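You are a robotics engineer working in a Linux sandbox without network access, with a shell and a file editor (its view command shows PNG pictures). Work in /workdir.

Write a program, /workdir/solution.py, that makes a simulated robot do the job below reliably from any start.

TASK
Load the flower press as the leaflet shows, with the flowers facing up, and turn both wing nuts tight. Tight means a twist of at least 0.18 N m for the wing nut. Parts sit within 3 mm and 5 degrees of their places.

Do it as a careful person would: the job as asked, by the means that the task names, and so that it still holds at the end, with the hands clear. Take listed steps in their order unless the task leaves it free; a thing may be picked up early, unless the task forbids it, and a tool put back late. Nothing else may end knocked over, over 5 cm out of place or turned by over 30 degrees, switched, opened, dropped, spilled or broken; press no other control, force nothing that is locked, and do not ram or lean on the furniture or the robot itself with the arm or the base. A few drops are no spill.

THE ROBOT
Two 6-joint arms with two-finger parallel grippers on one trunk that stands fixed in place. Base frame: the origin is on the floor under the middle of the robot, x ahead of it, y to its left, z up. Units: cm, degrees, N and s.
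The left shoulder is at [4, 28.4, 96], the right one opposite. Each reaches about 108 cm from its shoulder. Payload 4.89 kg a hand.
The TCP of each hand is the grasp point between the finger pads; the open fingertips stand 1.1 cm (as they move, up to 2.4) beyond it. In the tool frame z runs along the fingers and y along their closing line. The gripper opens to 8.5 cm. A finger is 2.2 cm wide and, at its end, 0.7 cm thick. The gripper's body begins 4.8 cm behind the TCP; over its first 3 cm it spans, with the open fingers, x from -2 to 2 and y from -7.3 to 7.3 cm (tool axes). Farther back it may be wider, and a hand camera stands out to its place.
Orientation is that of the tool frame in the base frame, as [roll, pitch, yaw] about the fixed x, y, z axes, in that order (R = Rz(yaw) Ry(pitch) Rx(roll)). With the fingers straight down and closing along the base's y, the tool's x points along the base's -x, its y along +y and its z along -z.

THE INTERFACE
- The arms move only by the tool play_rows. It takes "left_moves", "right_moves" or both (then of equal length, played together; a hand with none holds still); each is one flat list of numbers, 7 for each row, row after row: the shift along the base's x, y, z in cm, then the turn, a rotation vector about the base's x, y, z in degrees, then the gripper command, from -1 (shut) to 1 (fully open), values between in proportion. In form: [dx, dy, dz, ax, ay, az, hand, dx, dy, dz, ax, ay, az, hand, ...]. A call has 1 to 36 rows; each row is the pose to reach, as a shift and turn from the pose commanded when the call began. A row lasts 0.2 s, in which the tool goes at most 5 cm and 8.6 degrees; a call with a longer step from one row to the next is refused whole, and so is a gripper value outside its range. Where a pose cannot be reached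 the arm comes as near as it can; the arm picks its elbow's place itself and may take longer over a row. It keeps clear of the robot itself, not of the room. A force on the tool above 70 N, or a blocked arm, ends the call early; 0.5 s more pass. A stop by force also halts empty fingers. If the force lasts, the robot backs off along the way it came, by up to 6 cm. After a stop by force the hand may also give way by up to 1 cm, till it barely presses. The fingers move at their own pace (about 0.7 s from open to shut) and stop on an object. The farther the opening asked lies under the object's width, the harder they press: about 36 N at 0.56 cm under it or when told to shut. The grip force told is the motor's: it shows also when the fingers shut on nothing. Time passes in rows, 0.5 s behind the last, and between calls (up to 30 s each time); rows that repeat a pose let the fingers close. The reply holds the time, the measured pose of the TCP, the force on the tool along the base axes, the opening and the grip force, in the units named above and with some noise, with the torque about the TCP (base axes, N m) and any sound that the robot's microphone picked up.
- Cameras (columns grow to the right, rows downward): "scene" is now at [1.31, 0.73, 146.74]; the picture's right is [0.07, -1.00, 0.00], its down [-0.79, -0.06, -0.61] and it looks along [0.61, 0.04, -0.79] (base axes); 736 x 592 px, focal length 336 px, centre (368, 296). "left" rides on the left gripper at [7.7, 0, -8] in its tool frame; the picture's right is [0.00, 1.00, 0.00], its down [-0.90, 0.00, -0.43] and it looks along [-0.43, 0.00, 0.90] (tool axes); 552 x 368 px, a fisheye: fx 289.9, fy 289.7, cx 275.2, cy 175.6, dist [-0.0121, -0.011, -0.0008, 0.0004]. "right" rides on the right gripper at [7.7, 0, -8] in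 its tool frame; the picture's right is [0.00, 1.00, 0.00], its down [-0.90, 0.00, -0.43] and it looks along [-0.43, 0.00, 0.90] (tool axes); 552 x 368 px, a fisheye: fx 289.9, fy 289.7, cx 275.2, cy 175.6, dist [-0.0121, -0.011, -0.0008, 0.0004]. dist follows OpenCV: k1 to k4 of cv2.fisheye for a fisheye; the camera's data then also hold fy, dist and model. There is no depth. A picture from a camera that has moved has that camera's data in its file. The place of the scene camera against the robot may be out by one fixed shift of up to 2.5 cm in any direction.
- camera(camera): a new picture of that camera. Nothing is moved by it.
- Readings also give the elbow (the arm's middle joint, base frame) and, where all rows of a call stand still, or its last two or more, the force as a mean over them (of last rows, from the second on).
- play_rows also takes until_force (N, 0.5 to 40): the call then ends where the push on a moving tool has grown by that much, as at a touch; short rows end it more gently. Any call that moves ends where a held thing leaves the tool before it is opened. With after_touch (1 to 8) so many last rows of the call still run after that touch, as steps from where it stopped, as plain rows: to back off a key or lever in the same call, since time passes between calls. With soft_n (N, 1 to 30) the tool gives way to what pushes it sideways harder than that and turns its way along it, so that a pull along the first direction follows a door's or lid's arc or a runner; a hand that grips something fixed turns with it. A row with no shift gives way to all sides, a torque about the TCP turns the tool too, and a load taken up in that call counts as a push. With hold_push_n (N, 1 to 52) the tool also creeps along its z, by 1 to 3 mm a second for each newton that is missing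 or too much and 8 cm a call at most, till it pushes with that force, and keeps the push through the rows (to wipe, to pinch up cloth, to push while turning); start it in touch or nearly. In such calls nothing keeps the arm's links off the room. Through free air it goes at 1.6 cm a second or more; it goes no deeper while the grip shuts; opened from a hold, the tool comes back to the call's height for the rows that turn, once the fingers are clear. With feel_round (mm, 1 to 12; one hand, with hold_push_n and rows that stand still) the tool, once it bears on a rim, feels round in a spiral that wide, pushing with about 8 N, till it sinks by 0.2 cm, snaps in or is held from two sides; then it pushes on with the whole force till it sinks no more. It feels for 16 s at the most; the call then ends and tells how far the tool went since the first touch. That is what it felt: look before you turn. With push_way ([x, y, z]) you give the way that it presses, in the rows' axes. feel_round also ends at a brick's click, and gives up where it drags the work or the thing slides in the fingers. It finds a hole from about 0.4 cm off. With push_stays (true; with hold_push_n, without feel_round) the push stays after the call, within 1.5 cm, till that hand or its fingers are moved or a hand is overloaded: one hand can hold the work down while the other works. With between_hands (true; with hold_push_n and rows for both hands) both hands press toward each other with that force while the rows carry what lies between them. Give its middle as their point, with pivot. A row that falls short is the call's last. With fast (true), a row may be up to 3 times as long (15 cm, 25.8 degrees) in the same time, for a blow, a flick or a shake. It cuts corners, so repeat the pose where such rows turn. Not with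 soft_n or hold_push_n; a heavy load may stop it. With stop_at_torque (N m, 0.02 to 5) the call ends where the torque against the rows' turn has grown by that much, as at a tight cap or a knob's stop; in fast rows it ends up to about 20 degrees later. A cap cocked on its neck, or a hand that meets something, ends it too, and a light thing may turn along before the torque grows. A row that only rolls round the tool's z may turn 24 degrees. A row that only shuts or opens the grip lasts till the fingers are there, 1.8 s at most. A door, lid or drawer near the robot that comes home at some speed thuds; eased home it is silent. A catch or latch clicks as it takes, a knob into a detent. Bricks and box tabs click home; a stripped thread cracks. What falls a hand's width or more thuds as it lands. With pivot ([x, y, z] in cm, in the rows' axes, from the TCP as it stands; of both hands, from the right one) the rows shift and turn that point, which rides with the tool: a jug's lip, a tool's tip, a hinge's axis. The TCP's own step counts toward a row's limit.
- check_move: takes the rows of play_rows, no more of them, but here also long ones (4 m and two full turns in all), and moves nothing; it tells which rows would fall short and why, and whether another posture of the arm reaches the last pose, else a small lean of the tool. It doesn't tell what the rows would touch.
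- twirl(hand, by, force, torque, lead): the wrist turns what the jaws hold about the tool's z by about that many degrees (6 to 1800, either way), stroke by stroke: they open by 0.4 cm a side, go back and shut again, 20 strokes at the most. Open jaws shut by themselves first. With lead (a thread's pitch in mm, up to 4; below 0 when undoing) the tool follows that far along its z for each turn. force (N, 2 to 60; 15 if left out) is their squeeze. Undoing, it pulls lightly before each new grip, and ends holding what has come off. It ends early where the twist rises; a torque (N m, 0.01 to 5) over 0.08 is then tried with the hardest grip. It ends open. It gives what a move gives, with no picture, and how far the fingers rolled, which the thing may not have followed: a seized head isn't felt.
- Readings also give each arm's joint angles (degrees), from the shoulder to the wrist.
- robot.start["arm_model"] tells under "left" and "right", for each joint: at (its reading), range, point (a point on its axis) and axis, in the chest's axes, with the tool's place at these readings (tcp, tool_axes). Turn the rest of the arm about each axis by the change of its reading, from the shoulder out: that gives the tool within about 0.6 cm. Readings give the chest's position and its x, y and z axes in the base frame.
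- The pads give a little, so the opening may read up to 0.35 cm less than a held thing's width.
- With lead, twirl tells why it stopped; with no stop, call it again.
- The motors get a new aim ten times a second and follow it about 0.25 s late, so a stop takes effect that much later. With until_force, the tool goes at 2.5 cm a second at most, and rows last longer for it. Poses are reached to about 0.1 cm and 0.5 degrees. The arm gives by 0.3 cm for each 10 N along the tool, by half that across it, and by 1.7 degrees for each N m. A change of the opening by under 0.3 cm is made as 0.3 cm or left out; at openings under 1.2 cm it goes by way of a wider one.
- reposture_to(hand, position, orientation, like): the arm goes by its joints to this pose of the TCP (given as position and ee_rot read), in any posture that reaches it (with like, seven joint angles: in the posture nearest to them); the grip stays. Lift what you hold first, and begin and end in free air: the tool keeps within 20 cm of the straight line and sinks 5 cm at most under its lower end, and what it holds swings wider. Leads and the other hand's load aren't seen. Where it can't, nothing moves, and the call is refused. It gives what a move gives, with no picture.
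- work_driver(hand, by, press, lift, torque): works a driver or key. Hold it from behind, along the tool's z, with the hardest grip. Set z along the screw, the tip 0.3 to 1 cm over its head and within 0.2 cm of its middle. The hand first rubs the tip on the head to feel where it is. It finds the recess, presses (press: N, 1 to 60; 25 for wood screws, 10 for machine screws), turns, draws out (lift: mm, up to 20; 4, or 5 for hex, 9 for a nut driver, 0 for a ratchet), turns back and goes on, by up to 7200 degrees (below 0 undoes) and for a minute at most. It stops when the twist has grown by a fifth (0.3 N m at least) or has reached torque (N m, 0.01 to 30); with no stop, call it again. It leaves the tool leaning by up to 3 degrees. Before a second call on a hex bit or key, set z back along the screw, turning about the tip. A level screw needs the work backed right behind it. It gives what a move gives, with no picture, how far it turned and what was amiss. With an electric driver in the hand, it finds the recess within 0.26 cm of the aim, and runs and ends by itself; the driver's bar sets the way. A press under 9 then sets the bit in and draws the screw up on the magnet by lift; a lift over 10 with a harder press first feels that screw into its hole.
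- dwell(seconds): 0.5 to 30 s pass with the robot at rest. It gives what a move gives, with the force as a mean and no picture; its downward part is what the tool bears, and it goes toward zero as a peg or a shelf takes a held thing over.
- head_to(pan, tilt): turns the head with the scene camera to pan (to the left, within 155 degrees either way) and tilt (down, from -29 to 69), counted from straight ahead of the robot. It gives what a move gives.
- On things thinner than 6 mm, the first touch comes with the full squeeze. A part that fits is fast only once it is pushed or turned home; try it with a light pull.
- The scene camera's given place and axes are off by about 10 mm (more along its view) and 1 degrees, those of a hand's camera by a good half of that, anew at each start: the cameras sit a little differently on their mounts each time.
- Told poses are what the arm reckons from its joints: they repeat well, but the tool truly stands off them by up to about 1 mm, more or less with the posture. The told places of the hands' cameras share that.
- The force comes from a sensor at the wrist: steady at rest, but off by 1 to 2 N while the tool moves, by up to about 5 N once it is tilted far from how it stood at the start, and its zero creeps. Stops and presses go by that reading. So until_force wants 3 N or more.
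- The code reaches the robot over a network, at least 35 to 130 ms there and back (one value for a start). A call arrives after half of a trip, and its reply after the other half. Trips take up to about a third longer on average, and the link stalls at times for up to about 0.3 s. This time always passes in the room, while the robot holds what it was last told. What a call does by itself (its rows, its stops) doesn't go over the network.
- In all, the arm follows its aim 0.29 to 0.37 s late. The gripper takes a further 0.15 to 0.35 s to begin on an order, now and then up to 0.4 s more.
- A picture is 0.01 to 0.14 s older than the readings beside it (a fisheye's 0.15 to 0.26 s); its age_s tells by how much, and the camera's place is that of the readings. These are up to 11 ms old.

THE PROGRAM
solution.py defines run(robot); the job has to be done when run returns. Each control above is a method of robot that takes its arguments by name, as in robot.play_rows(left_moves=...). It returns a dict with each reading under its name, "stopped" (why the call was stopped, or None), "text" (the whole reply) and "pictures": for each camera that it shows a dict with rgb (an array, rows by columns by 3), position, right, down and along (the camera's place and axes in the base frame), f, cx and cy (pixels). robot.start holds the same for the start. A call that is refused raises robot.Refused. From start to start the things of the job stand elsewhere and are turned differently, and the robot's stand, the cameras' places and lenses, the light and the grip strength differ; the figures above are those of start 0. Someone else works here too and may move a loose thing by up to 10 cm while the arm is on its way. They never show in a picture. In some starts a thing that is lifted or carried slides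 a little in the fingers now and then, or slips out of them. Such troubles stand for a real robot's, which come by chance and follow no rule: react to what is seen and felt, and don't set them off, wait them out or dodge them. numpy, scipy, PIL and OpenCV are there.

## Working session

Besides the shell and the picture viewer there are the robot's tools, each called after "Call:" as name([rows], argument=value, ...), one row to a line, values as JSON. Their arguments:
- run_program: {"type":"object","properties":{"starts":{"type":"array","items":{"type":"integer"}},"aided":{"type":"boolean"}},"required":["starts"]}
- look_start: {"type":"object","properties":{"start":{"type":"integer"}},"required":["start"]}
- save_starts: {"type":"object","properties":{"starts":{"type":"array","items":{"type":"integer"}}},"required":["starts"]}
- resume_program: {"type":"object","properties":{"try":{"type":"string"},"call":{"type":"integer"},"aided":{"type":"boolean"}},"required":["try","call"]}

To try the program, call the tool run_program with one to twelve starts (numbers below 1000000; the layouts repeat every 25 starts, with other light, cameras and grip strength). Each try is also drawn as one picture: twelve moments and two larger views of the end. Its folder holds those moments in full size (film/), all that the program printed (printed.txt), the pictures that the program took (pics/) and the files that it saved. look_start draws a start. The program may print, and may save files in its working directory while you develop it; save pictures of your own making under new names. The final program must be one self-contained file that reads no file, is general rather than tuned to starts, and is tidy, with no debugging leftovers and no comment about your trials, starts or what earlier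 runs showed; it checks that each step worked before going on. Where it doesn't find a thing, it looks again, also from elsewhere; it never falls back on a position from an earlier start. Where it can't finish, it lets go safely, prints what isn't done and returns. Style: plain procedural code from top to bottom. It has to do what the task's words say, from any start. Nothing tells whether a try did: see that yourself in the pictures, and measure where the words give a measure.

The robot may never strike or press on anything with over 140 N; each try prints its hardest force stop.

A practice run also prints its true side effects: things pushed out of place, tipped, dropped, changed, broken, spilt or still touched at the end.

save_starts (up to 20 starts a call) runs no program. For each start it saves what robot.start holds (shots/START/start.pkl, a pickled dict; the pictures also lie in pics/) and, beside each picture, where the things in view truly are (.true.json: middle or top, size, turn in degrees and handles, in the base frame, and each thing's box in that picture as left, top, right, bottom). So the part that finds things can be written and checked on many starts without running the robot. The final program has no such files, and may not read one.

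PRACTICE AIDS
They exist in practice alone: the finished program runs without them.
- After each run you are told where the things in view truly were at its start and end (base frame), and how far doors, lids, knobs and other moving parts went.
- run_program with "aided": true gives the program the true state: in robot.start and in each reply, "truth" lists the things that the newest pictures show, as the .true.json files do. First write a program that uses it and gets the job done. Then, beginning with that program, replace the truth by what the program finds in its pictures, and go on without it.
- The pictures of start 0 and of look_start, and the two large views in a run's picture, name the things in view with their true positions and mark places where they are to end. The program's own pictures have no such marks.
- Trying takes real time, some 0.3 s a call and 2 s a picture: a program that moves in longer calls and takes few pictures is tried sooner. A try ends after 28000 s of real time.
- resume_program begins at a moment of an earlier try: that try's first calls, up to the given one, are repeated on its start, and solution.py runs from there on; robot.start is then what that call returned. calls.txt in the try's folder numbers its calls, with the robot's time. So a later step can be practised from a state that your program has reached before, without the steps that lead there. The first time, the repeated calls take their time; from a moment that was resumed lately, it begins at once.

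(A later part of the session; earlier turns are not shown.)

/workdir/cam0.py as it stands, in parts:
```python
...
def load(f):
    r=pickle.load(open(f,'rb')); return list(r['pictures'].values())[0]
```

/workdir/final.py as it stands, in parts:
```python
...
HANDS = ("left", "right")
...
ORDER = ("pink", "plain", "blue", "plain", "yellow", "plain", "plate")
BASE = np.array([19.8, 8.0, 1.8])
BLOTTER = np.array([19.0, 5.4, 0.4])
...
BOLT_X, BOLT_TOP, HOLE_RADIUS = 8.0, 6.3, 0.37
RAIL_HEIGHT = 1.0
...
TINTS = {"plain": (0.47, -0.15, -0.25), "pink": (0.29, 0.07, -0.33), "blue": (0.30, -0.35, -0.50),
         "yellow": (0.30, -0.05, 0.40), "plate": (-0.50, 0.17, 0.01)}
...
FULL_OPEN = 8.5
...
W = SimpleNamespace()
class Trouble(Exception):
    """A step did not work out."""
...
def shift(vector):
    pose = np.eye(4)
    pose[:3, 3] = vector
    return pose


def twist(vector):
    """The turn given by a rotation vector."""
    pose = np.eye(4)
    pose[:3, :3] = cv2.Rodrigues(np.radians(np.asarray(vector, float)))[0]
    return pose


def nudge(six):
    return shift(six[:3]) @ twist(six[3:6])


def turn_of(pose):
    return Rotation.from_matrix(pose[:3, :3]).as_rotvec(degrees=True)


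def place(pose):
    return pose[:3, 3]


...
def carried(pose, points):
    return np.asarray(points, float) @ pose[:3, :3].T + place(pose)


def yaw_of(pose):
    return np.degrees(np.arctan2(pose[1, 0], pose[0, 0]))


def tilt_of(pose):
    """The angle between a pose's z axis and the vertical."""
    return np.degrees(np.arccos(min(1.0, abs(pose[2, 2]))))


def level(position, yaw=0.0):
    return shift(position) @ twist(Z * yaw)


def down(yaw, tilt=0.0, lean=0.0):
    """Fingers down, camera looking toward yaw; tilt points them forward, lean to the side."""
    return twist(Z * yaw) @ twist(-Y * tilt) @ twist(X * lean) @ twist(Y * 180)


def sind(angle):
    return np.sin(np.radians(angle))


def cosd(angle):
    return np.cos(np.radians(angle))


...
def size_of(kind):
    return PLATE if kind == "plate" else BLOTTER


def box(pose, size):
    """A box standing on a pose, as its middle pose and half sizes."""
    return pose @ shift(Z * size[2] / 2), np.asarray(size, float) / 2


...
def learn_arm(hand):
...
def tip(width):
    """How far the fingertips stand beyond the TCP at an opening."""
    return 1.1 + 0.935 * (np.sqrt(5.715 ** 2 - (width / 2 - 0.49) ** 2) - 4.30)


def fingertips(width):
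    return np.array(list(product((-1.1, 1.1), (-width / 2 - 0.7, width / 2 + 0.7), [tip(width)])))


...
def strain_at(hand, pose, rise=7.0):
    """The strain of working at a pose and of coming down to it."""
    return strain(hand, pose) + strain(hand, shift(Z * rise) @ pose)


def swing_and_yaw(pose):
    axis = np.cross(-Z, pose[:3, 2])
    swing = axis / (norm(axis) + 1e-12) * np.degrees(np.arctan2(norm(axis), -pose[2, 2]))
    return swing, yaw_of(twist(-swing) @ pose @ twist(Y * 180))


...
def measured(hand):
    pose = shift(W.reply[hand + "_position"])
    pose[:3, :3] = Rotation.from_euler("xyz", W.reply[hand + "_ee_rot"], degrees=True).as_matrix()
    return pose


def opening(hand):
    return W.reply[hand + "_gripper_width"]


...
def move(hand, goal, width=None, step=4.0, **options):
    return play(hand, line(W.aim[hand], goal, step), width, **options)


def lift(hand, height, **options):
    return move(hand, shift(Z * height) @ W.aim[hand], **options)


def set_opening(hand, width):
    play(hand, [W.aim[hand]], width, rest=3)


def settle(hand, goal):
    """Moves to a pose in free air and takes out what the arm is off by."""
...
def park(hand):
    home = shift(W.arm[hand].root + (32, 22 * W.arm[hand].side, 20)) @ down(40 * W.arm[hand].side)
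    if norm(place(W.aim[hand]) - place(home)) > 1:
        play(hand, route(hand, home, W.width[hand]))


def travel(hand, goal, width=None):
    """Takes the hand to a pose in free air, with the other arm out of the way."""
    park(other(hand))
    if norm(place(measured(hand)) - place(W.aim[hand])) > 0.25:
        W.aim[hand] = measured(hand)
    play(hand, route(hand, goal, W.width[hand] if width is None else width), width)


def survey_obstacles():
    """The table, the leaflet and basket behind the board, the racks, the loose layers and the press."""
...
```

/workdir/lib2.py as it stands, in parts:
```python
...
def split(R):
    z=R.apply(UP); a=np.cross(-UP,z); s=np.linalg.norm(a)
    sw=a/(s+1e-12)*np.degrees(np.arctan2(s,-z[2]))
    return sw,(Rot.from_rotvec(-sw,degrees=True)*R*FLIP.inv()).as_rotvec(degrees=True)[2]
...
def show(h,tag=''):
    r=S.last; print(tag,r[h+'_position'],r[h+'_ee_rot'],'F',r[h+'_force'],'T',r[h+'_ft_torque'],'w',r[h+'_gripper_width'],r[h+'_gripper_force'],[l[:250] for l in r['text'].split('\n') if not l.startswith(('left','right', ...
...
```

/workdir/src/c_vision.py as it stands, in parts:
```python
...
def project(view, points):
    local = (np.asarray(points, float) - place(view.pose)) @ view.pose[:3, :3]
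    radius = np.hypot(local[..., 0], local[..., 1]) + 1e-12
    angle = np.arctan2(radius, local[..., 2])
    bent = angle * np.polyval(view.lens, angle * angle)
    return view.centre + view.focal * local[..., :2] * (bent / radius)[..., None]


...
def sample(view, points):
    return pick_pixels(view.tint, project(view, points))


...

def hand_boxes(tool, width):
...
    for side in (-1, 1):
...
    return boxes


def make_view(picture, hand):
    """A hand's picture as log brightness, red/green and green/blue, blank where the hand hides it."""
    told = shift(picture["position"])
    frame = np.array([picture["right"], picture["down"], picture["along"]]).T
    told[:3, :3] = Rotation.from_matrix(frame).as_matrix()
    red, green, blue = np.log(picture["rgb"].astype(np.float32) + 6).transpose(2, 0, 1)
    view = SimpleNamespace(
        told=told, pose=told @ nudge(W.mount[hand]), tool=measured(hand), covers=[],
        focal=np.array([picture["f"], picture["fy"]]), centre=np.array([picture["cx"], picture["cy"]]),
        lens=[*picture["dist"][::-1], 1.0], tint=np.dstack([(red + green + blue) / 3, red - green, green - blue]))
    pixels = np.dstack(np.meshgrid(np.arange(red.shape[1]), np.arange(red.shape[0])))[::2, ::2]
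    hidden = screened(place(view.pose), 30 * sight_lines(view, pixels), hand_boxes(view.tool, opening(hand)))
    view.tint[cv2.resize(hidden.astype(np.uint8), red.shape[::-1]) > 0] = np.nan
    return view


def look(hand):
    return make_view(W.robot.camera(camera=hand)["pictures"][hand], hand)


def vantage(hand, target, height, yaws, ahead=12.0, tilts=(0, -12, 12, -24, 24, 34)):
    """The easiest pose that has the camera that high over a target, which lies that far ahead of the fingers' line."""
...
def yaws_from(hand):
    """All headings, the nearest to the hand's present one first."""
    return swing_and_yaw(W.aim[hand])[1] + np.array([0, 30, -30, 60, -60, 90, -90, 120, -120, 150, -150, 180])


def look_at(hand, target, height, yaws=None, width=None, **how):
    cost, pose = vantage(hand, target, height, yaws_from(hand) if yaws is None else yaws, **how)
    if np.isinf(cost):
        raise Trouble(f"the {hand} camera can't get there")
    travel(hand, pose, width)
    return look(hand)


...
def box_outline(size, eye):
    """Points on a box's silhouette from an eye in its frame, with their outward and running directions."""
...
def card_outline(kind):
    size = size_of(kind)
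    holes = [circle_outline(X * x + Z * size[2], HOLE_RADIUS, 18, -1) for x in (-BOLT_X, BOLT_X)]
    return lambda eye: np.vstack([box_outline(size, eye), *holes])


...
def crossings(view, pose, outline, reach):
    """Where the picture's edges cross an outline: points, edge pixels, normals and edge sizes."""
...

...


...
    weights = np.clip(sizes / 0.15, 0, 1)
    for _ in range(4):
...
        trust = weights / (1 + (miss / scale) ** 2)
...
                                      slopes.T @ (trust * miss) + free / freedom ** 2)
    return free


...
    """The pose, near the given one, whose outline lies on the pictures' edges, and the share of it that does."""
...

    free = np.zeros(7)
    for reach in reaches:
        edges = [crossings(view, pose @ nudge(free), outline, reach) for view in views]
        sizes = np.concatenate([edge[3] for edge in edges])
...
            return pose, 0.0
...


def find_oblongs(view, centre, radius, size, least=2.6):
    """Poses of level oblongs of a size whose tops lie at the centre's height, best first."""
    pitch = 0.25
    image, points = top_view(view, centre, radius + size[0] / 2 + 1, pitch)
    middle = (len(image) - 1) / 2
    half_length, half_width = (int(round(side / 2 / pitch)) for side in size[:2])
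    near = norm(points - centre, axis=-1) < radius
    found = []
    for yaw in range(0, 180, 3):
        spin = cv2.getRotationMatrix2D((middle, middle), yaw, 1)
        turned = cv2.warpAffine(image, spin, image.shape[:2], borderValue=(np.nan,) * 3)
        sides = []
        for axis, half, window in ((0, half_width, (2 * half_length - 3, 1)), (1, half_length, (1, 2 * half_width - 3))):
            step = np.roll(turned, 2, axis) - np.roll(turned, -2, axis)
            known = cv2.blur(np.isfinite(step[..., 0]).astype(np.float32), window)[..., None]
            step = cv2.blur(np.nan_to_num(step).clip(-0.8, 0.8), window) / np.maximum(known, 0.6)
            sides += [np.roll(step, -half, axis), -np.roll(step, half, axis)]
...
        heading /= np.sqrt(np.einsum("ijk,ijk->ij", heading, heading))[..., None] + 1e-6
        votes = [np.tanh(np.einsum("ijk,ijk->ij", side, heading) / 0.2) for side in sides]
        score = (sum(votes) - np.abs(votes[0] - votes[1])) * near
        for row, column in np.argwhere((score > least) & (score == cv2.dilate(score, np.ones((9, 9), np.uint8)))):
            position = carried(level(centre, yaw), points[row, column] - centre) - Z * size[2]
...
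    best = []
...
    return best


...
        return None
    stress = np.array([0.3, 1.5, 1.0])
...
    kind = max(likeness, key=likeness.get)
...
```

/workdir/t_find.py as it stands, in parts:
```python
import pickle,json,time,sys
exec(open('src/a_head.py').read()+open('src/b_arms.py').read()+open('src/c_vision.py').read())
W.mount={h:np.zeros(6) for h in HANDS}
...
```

View /workdir/m.png

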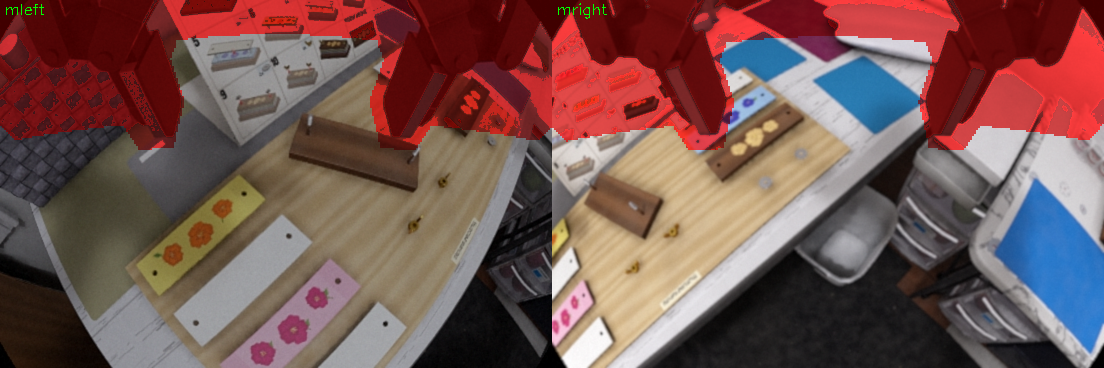

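```bash
cd /workdir/src; python - <<'E'
s=open('c_vision.py').read()
a=s.index('def hand_boxes'); b=s.index('def make_view')
s=s[:a]+'''def hand_boxes(tool, width):
    """What hides the view: palm, fingers and their links."""
    boxes = [(tool @ shift(-Z * 9.4), np.array([3.0, 7.0, 3.0]))]
    for side in (-1, 1):
        boxes += [(tool @ shift((0, side * (width / 2 + 0.65), tip(width) - 2.2)), np.array([1.25, 0.75, 2.3])),
                  (tool @ shift((0, side * (width / 2 + 1.6), tip(width) - 5.4)), np.array([1.9, 1.7, 2.3])),
                  (tool @ shift((0, side * (width / 4 + 3.0), tip(width) - 7.0)), np.array([1.9, 2.8, 1.7]))]
    return boxes


'''+s[b:]
s=s.replace("HOLE_RADIUS, 12, -1) for x","HOLE_RADIUS, 18, -1) for x")
a=s.index('def fit(views'); b=s.index('def find_oblongs')
s=s[:a]+'''def misses(view, pose, edges):
    points, pixels, normals, _ = edges
    return ((project(view, carried(pose, points)) - pixels) * normals).sum(1)


def descend(residuals, free, freedom, sizes, scale):
    """Robust least squares, with each unknown held to about its freedom."""
    weights = np.clip(sizes / 0.15, 0, 1)
    for _ in range(4):
        miss = residuals(free)
        slopes = np.array([residuals(free + 1e-3 * unit) - miss for unit in np.eye(len(free))]).T / 1e-3
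        trust = weights / (1 + (miss / scale) ** 2)
        free = free - np.linalg.solve(slopes.T @ (trust[:, None] * slopes) + np.diag(freedom ** -2.0),
                                      slopes.T @ (trust * miss) + free / freedom ** 2)
    return free


def fit(views, pose, outline, freedom, reaches=(0.6, 0.35, 0.2, 0.12), needed=40):
    """The pose, near the given one, whose outline lies on the pictures' edges, and the share of it that does."""
    def residuals(trial):
        return trial[6] + np.concatenate([misses(view, pose @ nudge(trial), edge) for view, edge in zip(views, edges)])

    free = np.zeros(7)
    for reach in reaches:
        edges = [crossings(view, pose @ nudge(free), outline, reach) for view in views]
        sizes = np.concatenate([edge[3] for edge in edges])
        if len(sizes) < needed:
            return pose, 0.0
        free = descend(residuals, free, np.append(freedom, 0.3), sizes, max(0.5, 4 * reach))
    return pose @ nudge(free), np.mean((np.abs(residuals(free)) < 1.0) & (sizes > 0.05))


'''+s[b:]
a=s.index('def kind_of')
s=s[:a]+'''def kind_of(view, pose, size):
    """The kind of layer whose colour, against the wood around, an oblong has."""
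    eye = carried(inv(pose), place(view.pose))
    outline = box_outline(size, eye)
    inner = (outline[:, 0] - 0.35 * outline[:, 1]) * (1, 1, 0) + Z * size[2]
    inside, outside = (sample(view, carried(pose, points)) for points in (inner, outline[:, 0] + 0.6 * outline[:, 1]))
    known = np.isfinite(inside + outside).all(1)
    if known.sum() < 40:
        return None
    stress = np.array([0.3, 1.5, 1.0])
    tint = (np.median(inside[known], 0) - np.median(outside[known], 0)) * stress
    likeness = {kind: tint @ (usual * stress) / norm(tint) / norm(usual * stress) for kind, usual in TINTS.items()}
    kind = max(likeness, key=likeness.get)
    return kind if likeness[kind] > 0.85 and norm(tint) > 0.1 else None


'''
s=s.replace("""    \"\"\"Level oblongs of a size whose tops lie at the centre's height, best first: score, pose and tint.\"\"\"""","""    \"\"\"Poses of level oblongs of a size whose tops lie at the centre's height, best first.\"\"\"""")
s=s.replace("""            found.append(SimpleNamespace(score=score[row, column], pose=level(position, yaw), tint=tint[row, column]))
    best = []
    for option in sorted(found, key=lambda option: -option.score):
        if all(norm(place(option.pose) - place(kept.pose)) > 4.0 for kept in best):
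            best.append(option)
    return best""","""            found.append((score[row, column], level(position, yaw)))
    best = []
    for _, pose in sorted(found, key=lambda option: -option[0]):
        if all(norm(place(pose) - place(kept)) > 3.0 for kept in best):
            best.append(pose)
    return best""")
s=s.replace("""        tint = sum(sides) / 4
        heading = tint * np.float32((0.3, 1.5, 1.5))""","""        heading = sum(sides) * np.float32((0.3, 1.5, 1.5))""")
open('c_vision.py','w').write(s)
E
cat > d_survey.py <<'E'
# ---------------------------------------------------------------- finding the kit

def cards_in(view, centre, radius):
    """The layers that a picture shows around a point, at about that point's height."""
    cards = []
    for pose in find_oblongs(view, centre, radius, BLOTTER):
        kind = kind_of(view, pose, BLOTTER)
        if kind:
            pose, share = fit([view], pose, card_outline(kind), (2, 2, 0.8, 2, 2, 5), needed=100)
            if share > 0.88 and kind_of(view, pose, size_of(kind)) == kind:
                sight = place(pose) - place(view.pose)
                cards.append(SimpleNamespace(kind=kind, pose=pose, merit=-sight[2] / norm(sight) ** 2))
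    return cards


def base_in(view, centre, radius):
    """The pose of the press's base, if a picture shows it around a point."""
    for pose in find_oblongs(view, centre * (1, 1, 0) + Z * (W.top + BASE[2]), radius, BASE, least=2.2):
        pose, share = fit_base(view, pose, 0.8)
        if share > 0.9 and (W.stack or kind_of(view, pose, BASE) == "plate"):
            return pose
    return None


def stack_height():
    return BASE[2] + sum(size_of(kind)[2] for kind in W.stack)


def fit_base(view, pose, height_freedom=0.1):
    """Fits the base's outline, as far as the layers on it leave it in sight."""
    covers = view.covers
    for reaches in ((0.6, 0.35), (0.2, 0.12)):
        stack = [box(pose, (BLOTTER[0] + 0.3, BLOTTER[1] + 0.4, stack_height()))] if W.stack else []
        view.covers = covers + stack
        pose, share = fit([view], pose, base_outline, (2, 2, height_freedom, 0.02, 0.02, 5), reaches, needed=24)
    view.covers = covers
    return level(place(pose), yaw_of(pose)), share


def note_kit(view, centre, radius=45):
    for card in cards_in(view, centre * (1, 1, 0) + Z * (W.top + RAIL_HEIGHT + BLOTTER[2]), radius):
        same = [known for known in W.cards if norm(place(known.pose) - place(card.pose)) < 4]
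        if all(card.merit > known.merit for known in same):
            W.cards = [known for known in W.cards if all(known is not one for one in same)] + [card]
    base = base_in(view, centre, radius)
    W.base = W.base if base is None else base


def facing(pose):
    """The same oblong's pose with its y axis pointing away from the robot."""
    return pose if pose[:2, 1] @ place(pose)[:2] > 0 else pose @ twist(Z * 180)


def find_kit():
    """Looks from high up, from more and more places, till the base and all layers are seen."""
    scene = W.robot.start["pictures"]["scene"]
    eye, along = np.array(scene["position"]), np.array(scene["along"])
    centre = eye + along * (W.top - eye[2]) / min(along[2], -0.5)
    first = [make_view(W.robot.start["pictures"][hand], hand) for hand in HANDS]
    for W.top in W.top + np.array([0, -4, 4, -8, 8, 0]):
        for view in first:
            note_kit(view, centre)
        if W.cards:
            break
    for count, (side, ahead) in enumerate([(20, 0), (0, 12), (0, -12), (32, -10), (32, 10), (10, 20)]):
        for hand in HANDS:
            yaw = yaw_of(facing(W.cards[0].pose)) if W.cards else -90 - 30 * count
            target = carried(level(centre, yaw), (-side * W.arm[hand].side, ahead, 0))
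            try:
                note_kit(look_at(hand, target, 40, yaw + 90 + np.array([0, 30, -30]), FULL_OPEN), centre)
            except Trouble:
                continue
        if W.base is not None and sorted(card.kind for card in W.cards) == sorted(ORDER):
            return
    raise Trouble("not all parts of the press are in sight")


def lay_out_board():
    """The layers' racks fill the board's corners: that gives the board's place."""
    heading = np.degrees(np.angle(sum(np.exp(2j * np.radians(yaw_of(card.pose))) for card in W.cards))) / 2
    spots = carried(twist(-Z * heading), [place(card.pose) for card in W.cards])
    middle = carried(twist(Z * heading), (spots.min(0) + spots.max(0)) / 2)
    W.board = facing(level((*middle[:2], W.top), heading))
    for card in W.cards:
        card.pose = card.pose @ twist(Z * 180 * (card.pose[:3, 0] @ W.board[:3, 0] < 0))
        card.pose = level((*place(card.pose)[:2], W.top + RAIL_HEIGHT), yaw_of(card.pose))
    W.base = level((*place(W.base)[:2], W.top), yaw_of(W.base))
    W.racks = [card.pose for card in W.cards]
    survey_obstacles()


def calibrate(hand):
    """Finds how a camera sits on its hand from views of the same layers in many poses; gives the board's height."""
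    def poses_round(card):
        outward = place(card.pose) - W.arm[hand].root
        heading = np.degrees(np.arctan2(outward[1], outward[0]))
        poses = []
        for yaw, tilt, height in ((140, -22, 17), (90, 14, 20), (45, -24, 24), (0, 18, 17), (0, -20, 15),
                                  (-45, 0, 22), (-90, -24, 16), (-140, 12, 22)):
            cost, pose = vantage(hand, place(card.pose), height, heading + yaw + np.array([0, 20, -20]), 18, (tilt, 0))
            poses += [pose] * bool(cost < 4)
        return poses

    def residuals(trial):
        for view, _, _ in seen:
            view.pose = view.told @ nudge(trial[1:7])
        return trial[0] + np.concatenate([misses(view, W.cards[index].pose @ nudge(trial[7 + 6 * used.index(index):]),
                                                 edges) for view, index, edges in seen])

    def comfort(card):
        return (abs(norm((place(card.pose) - W.arm[hand].root)[:2]) - 55)
                + 1.5 * abs(carried(inv(W.board), place(card.pose))[1] + 3) + 30 * (card.kind == "plate"))

    seen = []
    for centre in sorted(W.cards, key=comfort)[:3]:
        for pose in poses_round(centre):
            travel(hand, pose, FULL_OPEN)
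            view = look(hand)
            for index, card in enumerate(W.cards):
                if norm(place(card.pose) - place(centre.pose)) < 12:
                    outline = card_outline(card.kind)
                    pose, share = fit([view], card.pose, outline, (2, 2, 1, 2, 2, 3), (1.2, 0.7, 0.35, 0.2), needed=90)
                    if share > 0.85:
                        seen.append((view, index, crossings(view, pose, outline, 0.12)))
        if len({id(view) for view, _, _ in seen}) >= 6:
            break
    else:
        raise Trouble(f"the {hand} camera could not be calibrated")
    used = sorted({index for _, index, _ in seen})
    freedom = np.array([0.3, 0.5, 0.5, 0.5, 0.6, 0.6, 0.6] + [2, 2, 2, 0.1, 0.1, 3] * len(used))
    free, sizes = np.zeros(len(freedom)), np.concatenate([edges[3] for _, _, edges in seen])
    for scale in (8.0, 2.0, 0.7):
        free = descend(residuals, free, freedom, sizes, scale)
    W.mount[hand] = free[1:7]
    return min(W.cards[index].pose[2, 3] + free[9 + 6 * rank] for rank, index in enumerate(used)) - RAIL_HEIGHT


E
cat > e_layers.py <<'E'
# ---------------------------------------------------------------- gripping

def holding(hand, width, tolerance=0.3):
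    return abs(opening(hand) - width) < tolerance and W.reply[hand + "_gripper_force"] > 4


def take(hand, grasp, open_to, width, approach=Z):
    """Comes in on a thing along a direction, grips it and checks that it is there."""
    travel(hand, shift(approach * 3) @ grasp, open_to)
    settle(hand, shift(approach * 2) @ grasp)
    if move(hand, grasp, step=0.3, until_force=4):
        if norm(place(measured(hand)) - place(grasp)) > 0.7:
            raise Trouble("the fingers met something on the way in")
        move(hand, shift(approach * (0.1 + tip(width) - tip(open_to))) @ W.aim[hand])
    set_opening(hand, max(0.0, width - 0.8))
    if not holding(hand, width):
        raise Trouble("the fingers did not get hold of it")


def let_go(hand, width, retreat=Z * 3):
    set_opening(hand, width)
    W.load[hand] = np.zeros((0, 3))
    move(hand, shift(retreat) @ W.aim[hand])


def measure_base(hand, view):
    """Updates the base's pose from a picture; if it has been moved, finds it and says so."""
    pose, share = fit_base(view, W.base)
    moved = share < 0.85 or norm(place(pose) - place(W.base)) > 0.5
    for height in (22, 26, 32, 38)[:4 * (share < 0.85)]:
        view = look_at(hand, place(W.base), height, swing_and_yaw(W.aim[hand])[1] + 3 * height + np.arange(0, 360, 45))
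        view.covers = load_cover(hand, view)
        pose = base_in(view, place(W.base), height - 8)
        if pose is not None:
            break
    if pose is None:
        raise Trouble("the press is not in sight")
    pose = pose @ twist(Z * 180 * (pose[:3, 0] @ W.base[:3, 0] < 0))
    W.base = level((*place(pose)[:2], W.top), yaw_of(pose))
    survey_obstacles()
    return moved


def load_cover(hand, view):
    """The box round what the hand holds."""
    if not len(W.load[hand]):
        return []
    low, high = W.load[hand].min(0), W.load[hand].max(0)
    return [(view.tool @ shift((low + high) / 2), (high - low) / 2 + 0.15)]


def sight_base(hand):
    """Measures the base from close above, across its length so that a held layer leaves its ends in sight."""
    for _ in range(3):
        yaws = sorted(yaw_of(W.base) + np.array([90, -90]), key=lambda yaw: -cosd(yaw - swing_and_yaw(W.aim[hand])[1]))
        for height in (17, 20, 24):
            if np.isfinite(vantage(hand, place(W.base) + Z * BASE[2], height, yaws, 8)[0]):
                break
        view = look_at(hand, place(W.base) + Z * BASE[2], height, yaws, ahead=8)
        view.covers = load_cover(hand, view)
        if not measure_base(hand, view):
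            view.covers = []
            return view
    raise Trouble("the press does not stay in its place")


# ---------------------------------------------------------------- the layers

def card_grip(card, yaw, tilt=0.0, lean=0.0, offset=0.0):
    """The tool's pose in a layer's frame for a grip across its width."""
    sag = 1.1 * abs(sind(tilt)) + 3.4 * abs(sind(lean))
    depth = min(0.75 - size_of(card.kind)[2], card.pose[2, 3] - W.top - 0.12 - sag)
    depth = max(depth, min(0.0, card.pose[2, 3] - W.top - 0.12 - sag))
    return level(-Z * depth, yaw) @ shift(X * (offset - 1.0)) @ down(0, tilt, lean) @ shift(-Z * tip(BLOTTER[1]))


def seat(way, height):
    return W.base @ level(Z * height, way)


def plan_direct(card):
    """Ways to carry a layer straight onto the bolts: cost, hand, grip and the way round."""
    plans = [(np.inf, None, None, None)]
    for hand, yaw, tilt in product(HANDS, (0, 180), (0, -8, 8, -16, 16)):
        grip = card_grip(card, yaw, tilt)
        cost = abs(tilt) / 6 + strain_at(hand, card.pose @ grip) + 0.3 * (hand != W.worker)
        if np.isfinite(cost) and (tilt == 0 or card.pose[2, 3] - W.top > 0.6):
            plans += [(cost + strain_at(hand, seat(way, stack_height()) @ grip, 9) + (way != W.way), hand, grip, way)
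                      for way in (0, 180)]
    return min(plans, key=lambda plan: plan[0])


def plan_staging(card):
    """Ways to bring a far layer to an empty rack first: cost, hand, grip and that rack."""
    racks = [rack for rack in W.racks if all(norm(place(rack) - place(one.pose)) > 7.5 for one in W.cards)]
    racks = [(plan_direct(SimpleNamespace(kind=card.kind, pose=rack))[0], rack) for rack in racks]
    plans = [(np.inf, None, None, None)]
    for hand, yaw, tilt, lean, offset in product(HANDS, (0, 180), (0, -10, 10, -20, 20, -27), (0, -5, 5), (0, -3, -5, 4, 7)):
        grip = card_grip(card, yaw, tilt, lean, offset)
        cost = 4 + abs(tilt) / 12 + abs(lean) / 3 + abs(offset) / 4 + strain_at(hand, card.pose @ grip, 4)
        if cost < min(plan[0] for plan in plans):
            plans += [(cost + onward + strain_at(hand, rack @ twist(Z * way) @ grip) + way / 180, hand, grip,
                       rack @ twist(Z * way)) for (onward, rack), way in product(racks, (0, 180))]
    return min(plans, key=lambda plan: plan[0])


def sight_card(hand, card, grasp):
    """Measures a layer from close above; True if it lies where it was thought to."""
    before = card.pose
    yaws = swing_and_yaw(grasp)[1] + np.array([0, 30, -30, 180, 90, -90])
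    view = look_at(hand, place(card.pose), 19, yaws, FULL_OPEN, ahead=22)
    pose, share = fit([view], card.pose, card_outline(card.kind), (2, 2, 0.5, 0.5, 2, 5), (1.0, 0.6, 0.3, 0.15))
    if share > 0.85 and kind_of(view, pose, size_of(card.kind)) == card.kind:
        card.pose = pose if tilt_of(pose) > 2.5 else level(place(pose), yaw_of(pose))
    else:
        search_card(card)
    survey_obstacles()
    return norm(place(card.pose) - place(before)) < 1.2


def search_card(card):
    """Looks for a layer that is not where it was, first nearby and then all over the board."""
    others = [place(one.pose) for one in W.cards if one is not card]
    for target in [place(card.pose)] * 2 + list(carried(W.board, list(product((0, -24, 24), (-6, 6), [0])))):
        hand = min(HANDS, key=lambda hand: vantage(hand, target, 30, yaws_from(hand) + 60)[0])
        view = look_at(hand, target, 30, yaws_from(hand) + 60, FULL_OPEN)
        for height in (0.4, 1.5, 2.7, 4.0):
            for found in cards_in(view, target * (1, 1, 0) + Z * (W.top + height), 22):
                stacked = W.stack[-1:] == [card.kind] and norm((place(found.pose) - place(W.base))[:2]) < 1
                if found.kind == card.kind and not stacked and all(norm(place(found.pose) - at) > 3 for at in others):
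                    card.pose = found.pose
                    return
    raise Trouble(f"the {card.kind} layer is not in sight")


def corners(size):
    return np.array(list(product(np.linspace(-0.5, 0.5, 7), (-0.5, 0.5), (0, 1)))) * size


def card_in_hand(view, kind, held):
    """Where a held layer sits in the tool frame; it may have slid or swung between the pads."""
    best = -1.0, held
    for pitch, slide in ((0, 0), (5, 0), (-5, 0), (0, 0.5), (0, -0.5), (11, 0), (-11, 0), (18, 0), (-18, 0)):
        grip_point = carried(inv(held), Z * tip(BLOTTER[1]))
        guess = held @ shift(grip_point + X * slide) @ twist(Y * pitch) @ shift(-grip_point)
        pose, share = fit([view], view.tool @ guess, card_outline(kind), (0.5, 0.2, 0.3, 0.1, 4, 1), (0.4, 0.25, 0.12))
        best = max(best, (share, inv(view.tool) @ pose), key=lambda option: option[0])
        if share > 0.85:
            break
    if best[0] < 0.6:
        raise Trouble("the held layer can't be made out")
    return best[1]


def lower_onto(hand, held, goal, floor):
    """Lowers a held thing to its goal, or till the fingertips are just over the floor beside it."""
    pose = goal @ inv(held)
    lowest = carried(pose, fingertips(opening(hand)))[:, 2].min()
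    if move(hand, shift(Z * max(0.05, floor + 0.15 - lowest)) @ pose, step=0.3, until_force=8):
        lift(hand, 0.1)


def thread_card(hand, card, held, way):
    """Puts a held layer's holes over the bolts and lets it down onto the stack."""
    for aside in ((0, 0), (0, 0), (0.13, 0), (-0.13, 0), (0, 0.13), (0, -0.13)):
        held = card_in_hand(sight_base(hand), card.kind, held)
        W.load[hand] = carried(held, corners(size_of(card.kind)))
        over = W.base @ shift((*aside, 0)) @ inv(W.base) @ seat(way, BOLT_TOP + 0.5) @ inv(held)
        travel(hand, shift(Z * 1.5) @ over)
        settle(hand, over)
        if not lift(hand, -1.5, step=0.1, until_force=10):
            after = card_in_hand(look(hand), card.kind, held)
            if abs(turn_of(inv(held) @ after)[1]) < 2.5:
                lower_onto(hand, held, W.aim[hand] @ held @ shift(Z * (stack_height() - BOLT_TOP + 1)),
                           W.top + stack_height())
                let_go(hand, 6.8, Z * 6)
                return
        move(hand, shift(Z * 3) @ over, step=1.0)
    raise Trouble("the layer's holes miss the bolts")


def confirm_card(hand, card, way):
    """Checks from above that the layer lies flat on the stack."""
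    card.pose = seat(way, stack_height())
    view = look_at(hand, place(card.pose), 19, None, FULL_OPEN, ahead=22)
    pose, share = fit([view], card.pose, card_outline(card.kind), (1, 1, 0.5, 0.5, 2, 3))
    W.stack.append(card.kind)
    try:
        measure_base(hand, view)
    finally:
        W.stack.pop()
    off = inv(seat(way, stack_height())) @ pose
    if share < 0.6 or norm(place(off)[:2]) > 0.3 or abs(off[2, 3]) > 0.35 or tilt_of(off) > 2.5:
        raise Trouble("the layer does not lie on the stack")


def load_layer(kind):
    """One go at bringing a layer of a kind onto the stack; False if it only got nearer."""
    cards = [card for card in W.cards if card.kind == kind]
    plans = [(*plan_direct(card), card, True) for card in cards]
    if min(plan[0] for plan in plans) > 4:
        plans += [(*plan_staging(card), card, False) for card in cards]
    cost, hand, grip, goal, card, direct = min(plans, key=lambda plan: plan[0])
    if np.isinf(cost):
        raise Trouble(f"the {kind} layer is out of reach")
    W.worker = hand
    if not sight_card(hand, card, card.pose @ grip):
        return False
    take(hand, card.pose @ grip, 7.2, BLOTTER[1])
    held = inv(W.aim[hand]) @ card.pose
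    W.load[hand] = carried(held, corners(size_of(kind)))
    W.cards = [one for one in W.cards if one is not card]
    survey_obstacles()
    try:
        lift(hand, 3)
        if direct:
            thread_card(hand, card, held, goal)
            confirm_card(hand, card, goal)
            W.stack.append(kind)
            W.way = goal
            return True
        travel(hand, shift(Z * 2) @ goal @ inv(held))
        lower_onto(hand, held, goal, W.top)
        let_go(hand, 7.2)
        card.pose = goal
    except Trouble:
        card.pose = level(place(measured(hand) @ held) * (1, 1, 0) + Z * W.top, yaw_of(measured(hand) @ held))
        W.cards.append(card)
        raise
    W.cards.append(card)
    survey_obstacles()
    return False


E
cat > z_run.py <<'E'
# ---------------------------------------------------------------- the job

def begin(robot):
    W.robot, W.reply = robot, robot.start
    W.arm = {hand: learn_arm(hand) for hand in HANDS}
    W.aim = {hand: measured(hand) for hand in HANDS}
    W.width = {hand: FULL_OPEN for hand in HANDS}
    W.load = {hand: np.zeros((0, 3)) for hand in HANDS}
    W.mount = {hand: np.zeros(6) for hand in HANDS}
    W.top, W.base, W.cards, W.stack, W.way, W.worker = 75.0, None, [], [], 0, "right"
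    W.obstacles = [box(np.eye(4), (400, 400, W.top + 26))]


def persist(step, *arguments, goes=6):
    """Repeats a step till it says that it is done."""
    reason = "it got no further"
    for _ in range(goes):
        try:
            if step(*arguments):
                return
        except Trouble as trouble:
            reason = str(trouble)
            print("Trying again:", reason)
            raise
    raise Trouble(reason)


def run(robot):
    begin(robot)
    find_kit()
    lay_out_board()
    W.top = np.mean([calibrate(hand) for hand in HANDS])
    lay_out_board()
    for kind in ORDER:
        persist(load_layer, kind)
    for hand in HANDS:
        park(hand)
E
cat > dev.py <<'E'


# ==== DEV HARNESS ====
import pickle, functools, time, copy
D = SimpleNamespace(n=0, truth={}, ctx=[], calls=0)
def _r(a, n=2): return np.round(np.asarray(a, float), n).tolist()
def _pose(p): return f"{_r(place(p))} y{yaw_of(p):.2f} t{tilt_of(p):.1f}"
def log(*a): print(f"[{D.calls} p{D.n}]", *a)
def state(): return {k: v for k, v in vars(W).items() if k not in ('robot', 'reply')}
class Spy:
    def __init__(s, robot): s.r = robot; s.start = robot.start; s.Refused = robot.Refused
    def __getattr__(s, name):
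        def call(**kw):
            r = getattr(s.r, name)(**kw); D.calls += 1
            if 'truth' in r: D.truth = r['truth']
            if r.get('stopped') and 'asked' not in r['stopped']: log('STOP', r['stopped'][:160])
            for l in r.get('text', '').split('\n'):
                if 'out of reach' in l or 'sound' in l or 'heard' in l: log('NOTE', l[:200])
            if name == 'camera':
                D.n += 1
                pickle.dump(dict(pic=r['pictures'][kw['camera']], hand=kw['camera'], reply={k: v for k, v in W.reply.items() if k not in ('pictures', 'truth')},
                                 truth=r.get('truth'), ctx=list(D.ctx), W=pickle.dumps(state())), open(f'p{D.n:03d}.pkl', 'wb'))
            return r
        return call
def near(name, p):
    c = [t for t in D.truth if name in t['name']]
    if not c: return 'no truth'
    t = min(c, key=lambda t: norm(np.array(t['centre']) - p)); return f"T{t['centre']} y{t['yaw']} t{t['tilt']}"
def wrap(name, show=None):
    f = globals().get(name)
    if f is None: return
    @functools.wraps(f)
    def g(*a, **k):
        D.ctx.append(name)
        try: r = f(*a, **k)
        finally: D.ctx.pop()
        if show:
            m = show(r, *a, **k)
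            if m: log(name, m)
        return r
    globals()[name] = g
wrap('find_kit', lambda r: f"{[(c.kind, _r(place(c.pose), 1)) for c in W.cards]} base {_pose(W.base)}")
wrap('calibrate', lambda r, h: f"{h} top {r:.2f} mount {_r(W.mount[h])}")
wrap('sight_card', lambda r, h, c, g: f"{h} {c.kind} {r} {_pose(c.pose)} {near('plate' if c.kind == 'plate' else c.kind, place(c.pose))}")
wrap('search_card', lambda r, c: f"{c.kind} {_pose(c.pose)}")
wrap('fit_base', lambda r, v, p, *a: None if a else f"{_pose(r[0])} q{r[1]:.2f} {near('press base', place(p))}")
wrap('card_in_hand', lambda r, v, k, h: f"{_r(place(r))} d{_r(place(inv(h) @ r))} {_r(turn_of(inv(h) @ r), 1)} world {_pose(v.tool @ r)} {near('plate' if k == 'plate' else k, place(v.tool))}")
wrap('take', lambda r, h, *a, **k: f"{h} w{opening(h)} f{W.reply[h + '_gripper_force']} tilt {tilt_of(W.aim[h]):.0f} q{_r(W.reply[h + '_joint angles'], 0)}")
for _n in ('sight_base', 'thread_card', 'confirm_card', 'measure_base'): wrap(_n)
wrap('load_layer', lambda r, k: f"{k} -> {r}")
_run = run
def run(robot):
    t0 = time.time()
    try: _run(Spy(robot))
    finally: log('real time', round(time.time() - t0), 'cpu', round(time.process_time()))
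E
cd ..; cat > build.sh <<'E'
#!/bin/bash
# build.sh [final] [extra]
cd /workdir; cat src/[a-z]_*.py > final.py
if [ "$1" = final ]; then cp final.py solution.py; else cat final.py src/dev.py $1 > solution.py; fi
python -m pyflakes final.py 2>/dev/null; python -m py_compile solution.py; wc -l final.py
E
chmod +x build.sh; ./build.sh
cat > t_plan.py <<'E'
import pickle,json,time,sys
exec(open('final.py').read())
def layout(s):
    st=pickle.load(open(f'shots/{s}/start.pkl','rb')); th={}
    for c in ['scene','left','right']:
        for t in json.load(open(f'shots/{s}/pics/000_{c}.true.json'))['things']: th[(t['name'],tuple(t['centre']))]=t
    begin(SimpleNamespace(start=st)); th=list(th.values())
    pl=[t for t in th if t['name']=='press plate'][0]; B=level((*pl['centre'][:2],75),pl['yaw'])@shift((-26.5,4.1,0))
    W.cards=[SimpleNamespace(kind=k,pose=B@shift((x,y,1))) for k,x,y in [('plain',-26.5,-12.5),('pink',-26.5,-4.1),('plain',-26.5,4.3),('yellow',-26.5,12.7),('plate',26.5,-4.1),('blue',26.5,4.3),('plain',26.5,12.7)]]
    b=[t for t in th if t['name']=='press base'][0]; W.base=level(b['centre'],b['yaw']); lay_out_board(); return th
if __name__=='__main__':
  for s in range(25):
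    layout(s); o=''; t0=time.time()
    for kind in ORDER:
        for _ in range(2):
            cards=[c for c in W.cards if c.kind==kind]
            plans=[(*plan_direct(c),c,True) for c in cards]
            if min(p[0] for p in plans)>4: plans+=[(*plan_staging(c),c,False) for c in cards]
            cost,hand,grip,goal,card,direct=min(plans,key=lambda p:p[0])
            if np.isinf(cost): o+=f' {kind}:NONE'; break
            W.worker=hand; z=grip[:3,2]
            o+=f" {kind[:3]}:{hand[0]}{cost:.1f}"+(f"t{tilt_of(grip):.0f}" if tilt_of(grip)>1 else '')+('' if direct else f"S(o{grip[0,3]:.0f},l{z[1]*57:.0f})")
            if direct: W.stack.append(kind); W.way=goal; W.cards=[c for c in W.cards if c is not card]; survey_obstacles(); break
            card.pose=goal; survey_obstacles()
    print(s,o,f'{time.time()-t0:.0f}s')
E
python t_plan.py
```

```text
978 final.py
0  pin:l1.3 pla:l0.6 blu:r0.5 pla:l0.3 yel:l0.0 pla:l5.1t16 pla:r0.3 0s
1  pin:l1.3 pla:l0.6 blu:r2.3 pla:l0.3 yel:l0.0 pla:l6.4t20S(o-5,l0) pla:l0.0 pla:r0.3 0s
2  pin:l1.3 pla:l0.6 blu:r0.7 pla:l0.3 yel:l0.0 pla:l7.7t20S(o-7,l-0) pla:l0.0 pla:r0.3 0s
3  pin:r1.0 pla:r0.6 blu:r0.2 pla:r0.0 yel:r0.0 pla:r3.6t16 pla:r0.0 0s
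4  pin:l1.4 pla:l0.6 blu:r0.6 pla:l1.1 yel:l0.0 pla:l2.7t16 pla:r0.3 0s
5  pin:l1.9 pla:l0.6 blu:l0.3 pla:l1.3t8 yel:l0.0 pla:l1.8 pla:l0.0 0s
6  pin:l1.3 pla:l0.6 blu:r3.1t8 pla:l0.3 yel:l0.0 pla:l6.7t20S(o-4,l-0) pla:l0.0 pla:r1.6 0s
7  pin:l1.4 pla:l0.6 blu:r0.5 pla:l1.1 yel:l0.0 pla:l2.7t16 pla:r0.3 0s
8  pin:l1.3 pla:l0.6 blu:r0.5 pla:l0.3 yel:l0.0 pla:l7.0t20S(o-7,l0) pla:l0.0 pla:r0.3 0s
9  pin:r1.0 pla:r0.6 blu:r0.2 pla:r0.0 yel:r0.0 pla:r0.0 pla:r0.0 0s
10  pin:r1.0 pla:r0.6 blu:r1.6t8 pla:r0.0 yel:r0.0 pla:r10.7t27S(o-7,l5) pla:r0.0 pla:r0.0 0s
11  pin:l1.3 pla:l0.6 blu:l1.6t8 pla:l1.2 yel:l0.0 pla:l2.7t16 pla:l0.0 0s
12  pin:l1.3 pla:l0.6 blu:r0.5 pla:l0.5 yel:l0.0 pla:l5.1t16 pla:r0.3 0s
13  pin:l1.3 pla:l0.6 blu:r0.5 pla:l0.3 yel:l0.0 pla:l7.0t20S(o-7,l0) pla:l0.0 pla:r0.3 0s
14  pin:r1.0 pla:r0.6 blu:r0.2 pla:r0.0 yel:r0.0 pla:r0.0 pla:r0.0 0s
15  pin:l1.3 pla:l0.6 blu:r0.5 pla:l0.3 yel:l0.0 pla:l5.2t16 pla:r0.3 0s
16  pin:r1.0 pla:r0.6 blu:r0.2 pla:r0.0 yel:r0.0 pla:r0.0 pla:r0.0 0s
17  pin:r1.0 pla:r0.6 blu:r0.2 pla:r0.0 yel:r0.0 pla:r0.3 pla:r0.2 0s
18  pin:r1.0 pla:r0.6 blu:r0.2 pla:r0.0 yel:r0.0 pla:r0.3 pla:r0.2 0s
19  pin:r1.0 pla:r0.6 blu:r0.2 pla:r0.0 yel:r0.0 pla:r0.0 pla:r0.8 0s
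20  pin:l1.3 pla:l0.6 blu:r0.5 pla:l0.3 yel:l0.0 pla:l5.1t16 pla:r0.3 0s
21  pin:l1.3 pla:l0.6 blu:r0.6 pla:l0.3 yel:l0.0 pla:l7.0t20S(o-7,l0) pla:l0.0 pla:r0.3 0s
22  pin:r1.0 pla:r0.6 blu:r1.6t8 pla:r0.0 yel:r0.0 pla:r11.1t27S(o-4,l5) pla:r0.0 pla:r0.0 0s
23  pin:r1.0 pla:r0.6 blu:r0.2 pla:r0.0 yel:r0.0 pla:r0.0 pla:r0.0 0s
24  pin:l1.3 pla:l0.6 blu:r2.1t8 pla:l0.3 yel:l0.0 pla:l6.4t20S(o-5,l0) pla:l0.0 pla:r0.3 0s
```

```bash
cd /workdir; ls; ls src; wc -l src/*; cat build.sh; ls runs | tail -5
```

```text
__pycache__
build.sh
cal1.py
cal18.npy
cam0.py
col.py
crop.py
exp.py
exp2.py
final.py
geo1.py
geo2.py
kin0.py
leaf.py
lib0.py
lib1.py
lib2.py
m.png
m2.png
m3.png
mleft.png
mont.py
mright.png
pics
runs
shots
solution.py
src
start0
t_find.py
t_plan.py
tab.py
a_head.py
b_arms.py
c_vision.py
d_survey.py
dev.py
e_layers.py
z_run.py
  140 src/a_head.py
  199 src/b_arms.py
  231 src/c_vision.py
  137 src/d_survey.py
   55 src/dev.py
  234 src/e_layers.py
   37 src/z_run.py
 1033 total
#!/bin/bash
# build.sh [final] [extra]
cd /workdir; cat src/[a-z]_*.py > final.py
if [ "$1" = final ]; then cp final.py solution.py; else cat final.py src/dev.py $1 > solution.py; fi
python -m pyflakes final.py 2>/dev/null; python -m py_compile solution.py; wc -l final.py
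019_start18
020_start18
021_start18
022_start18
023_start18
```

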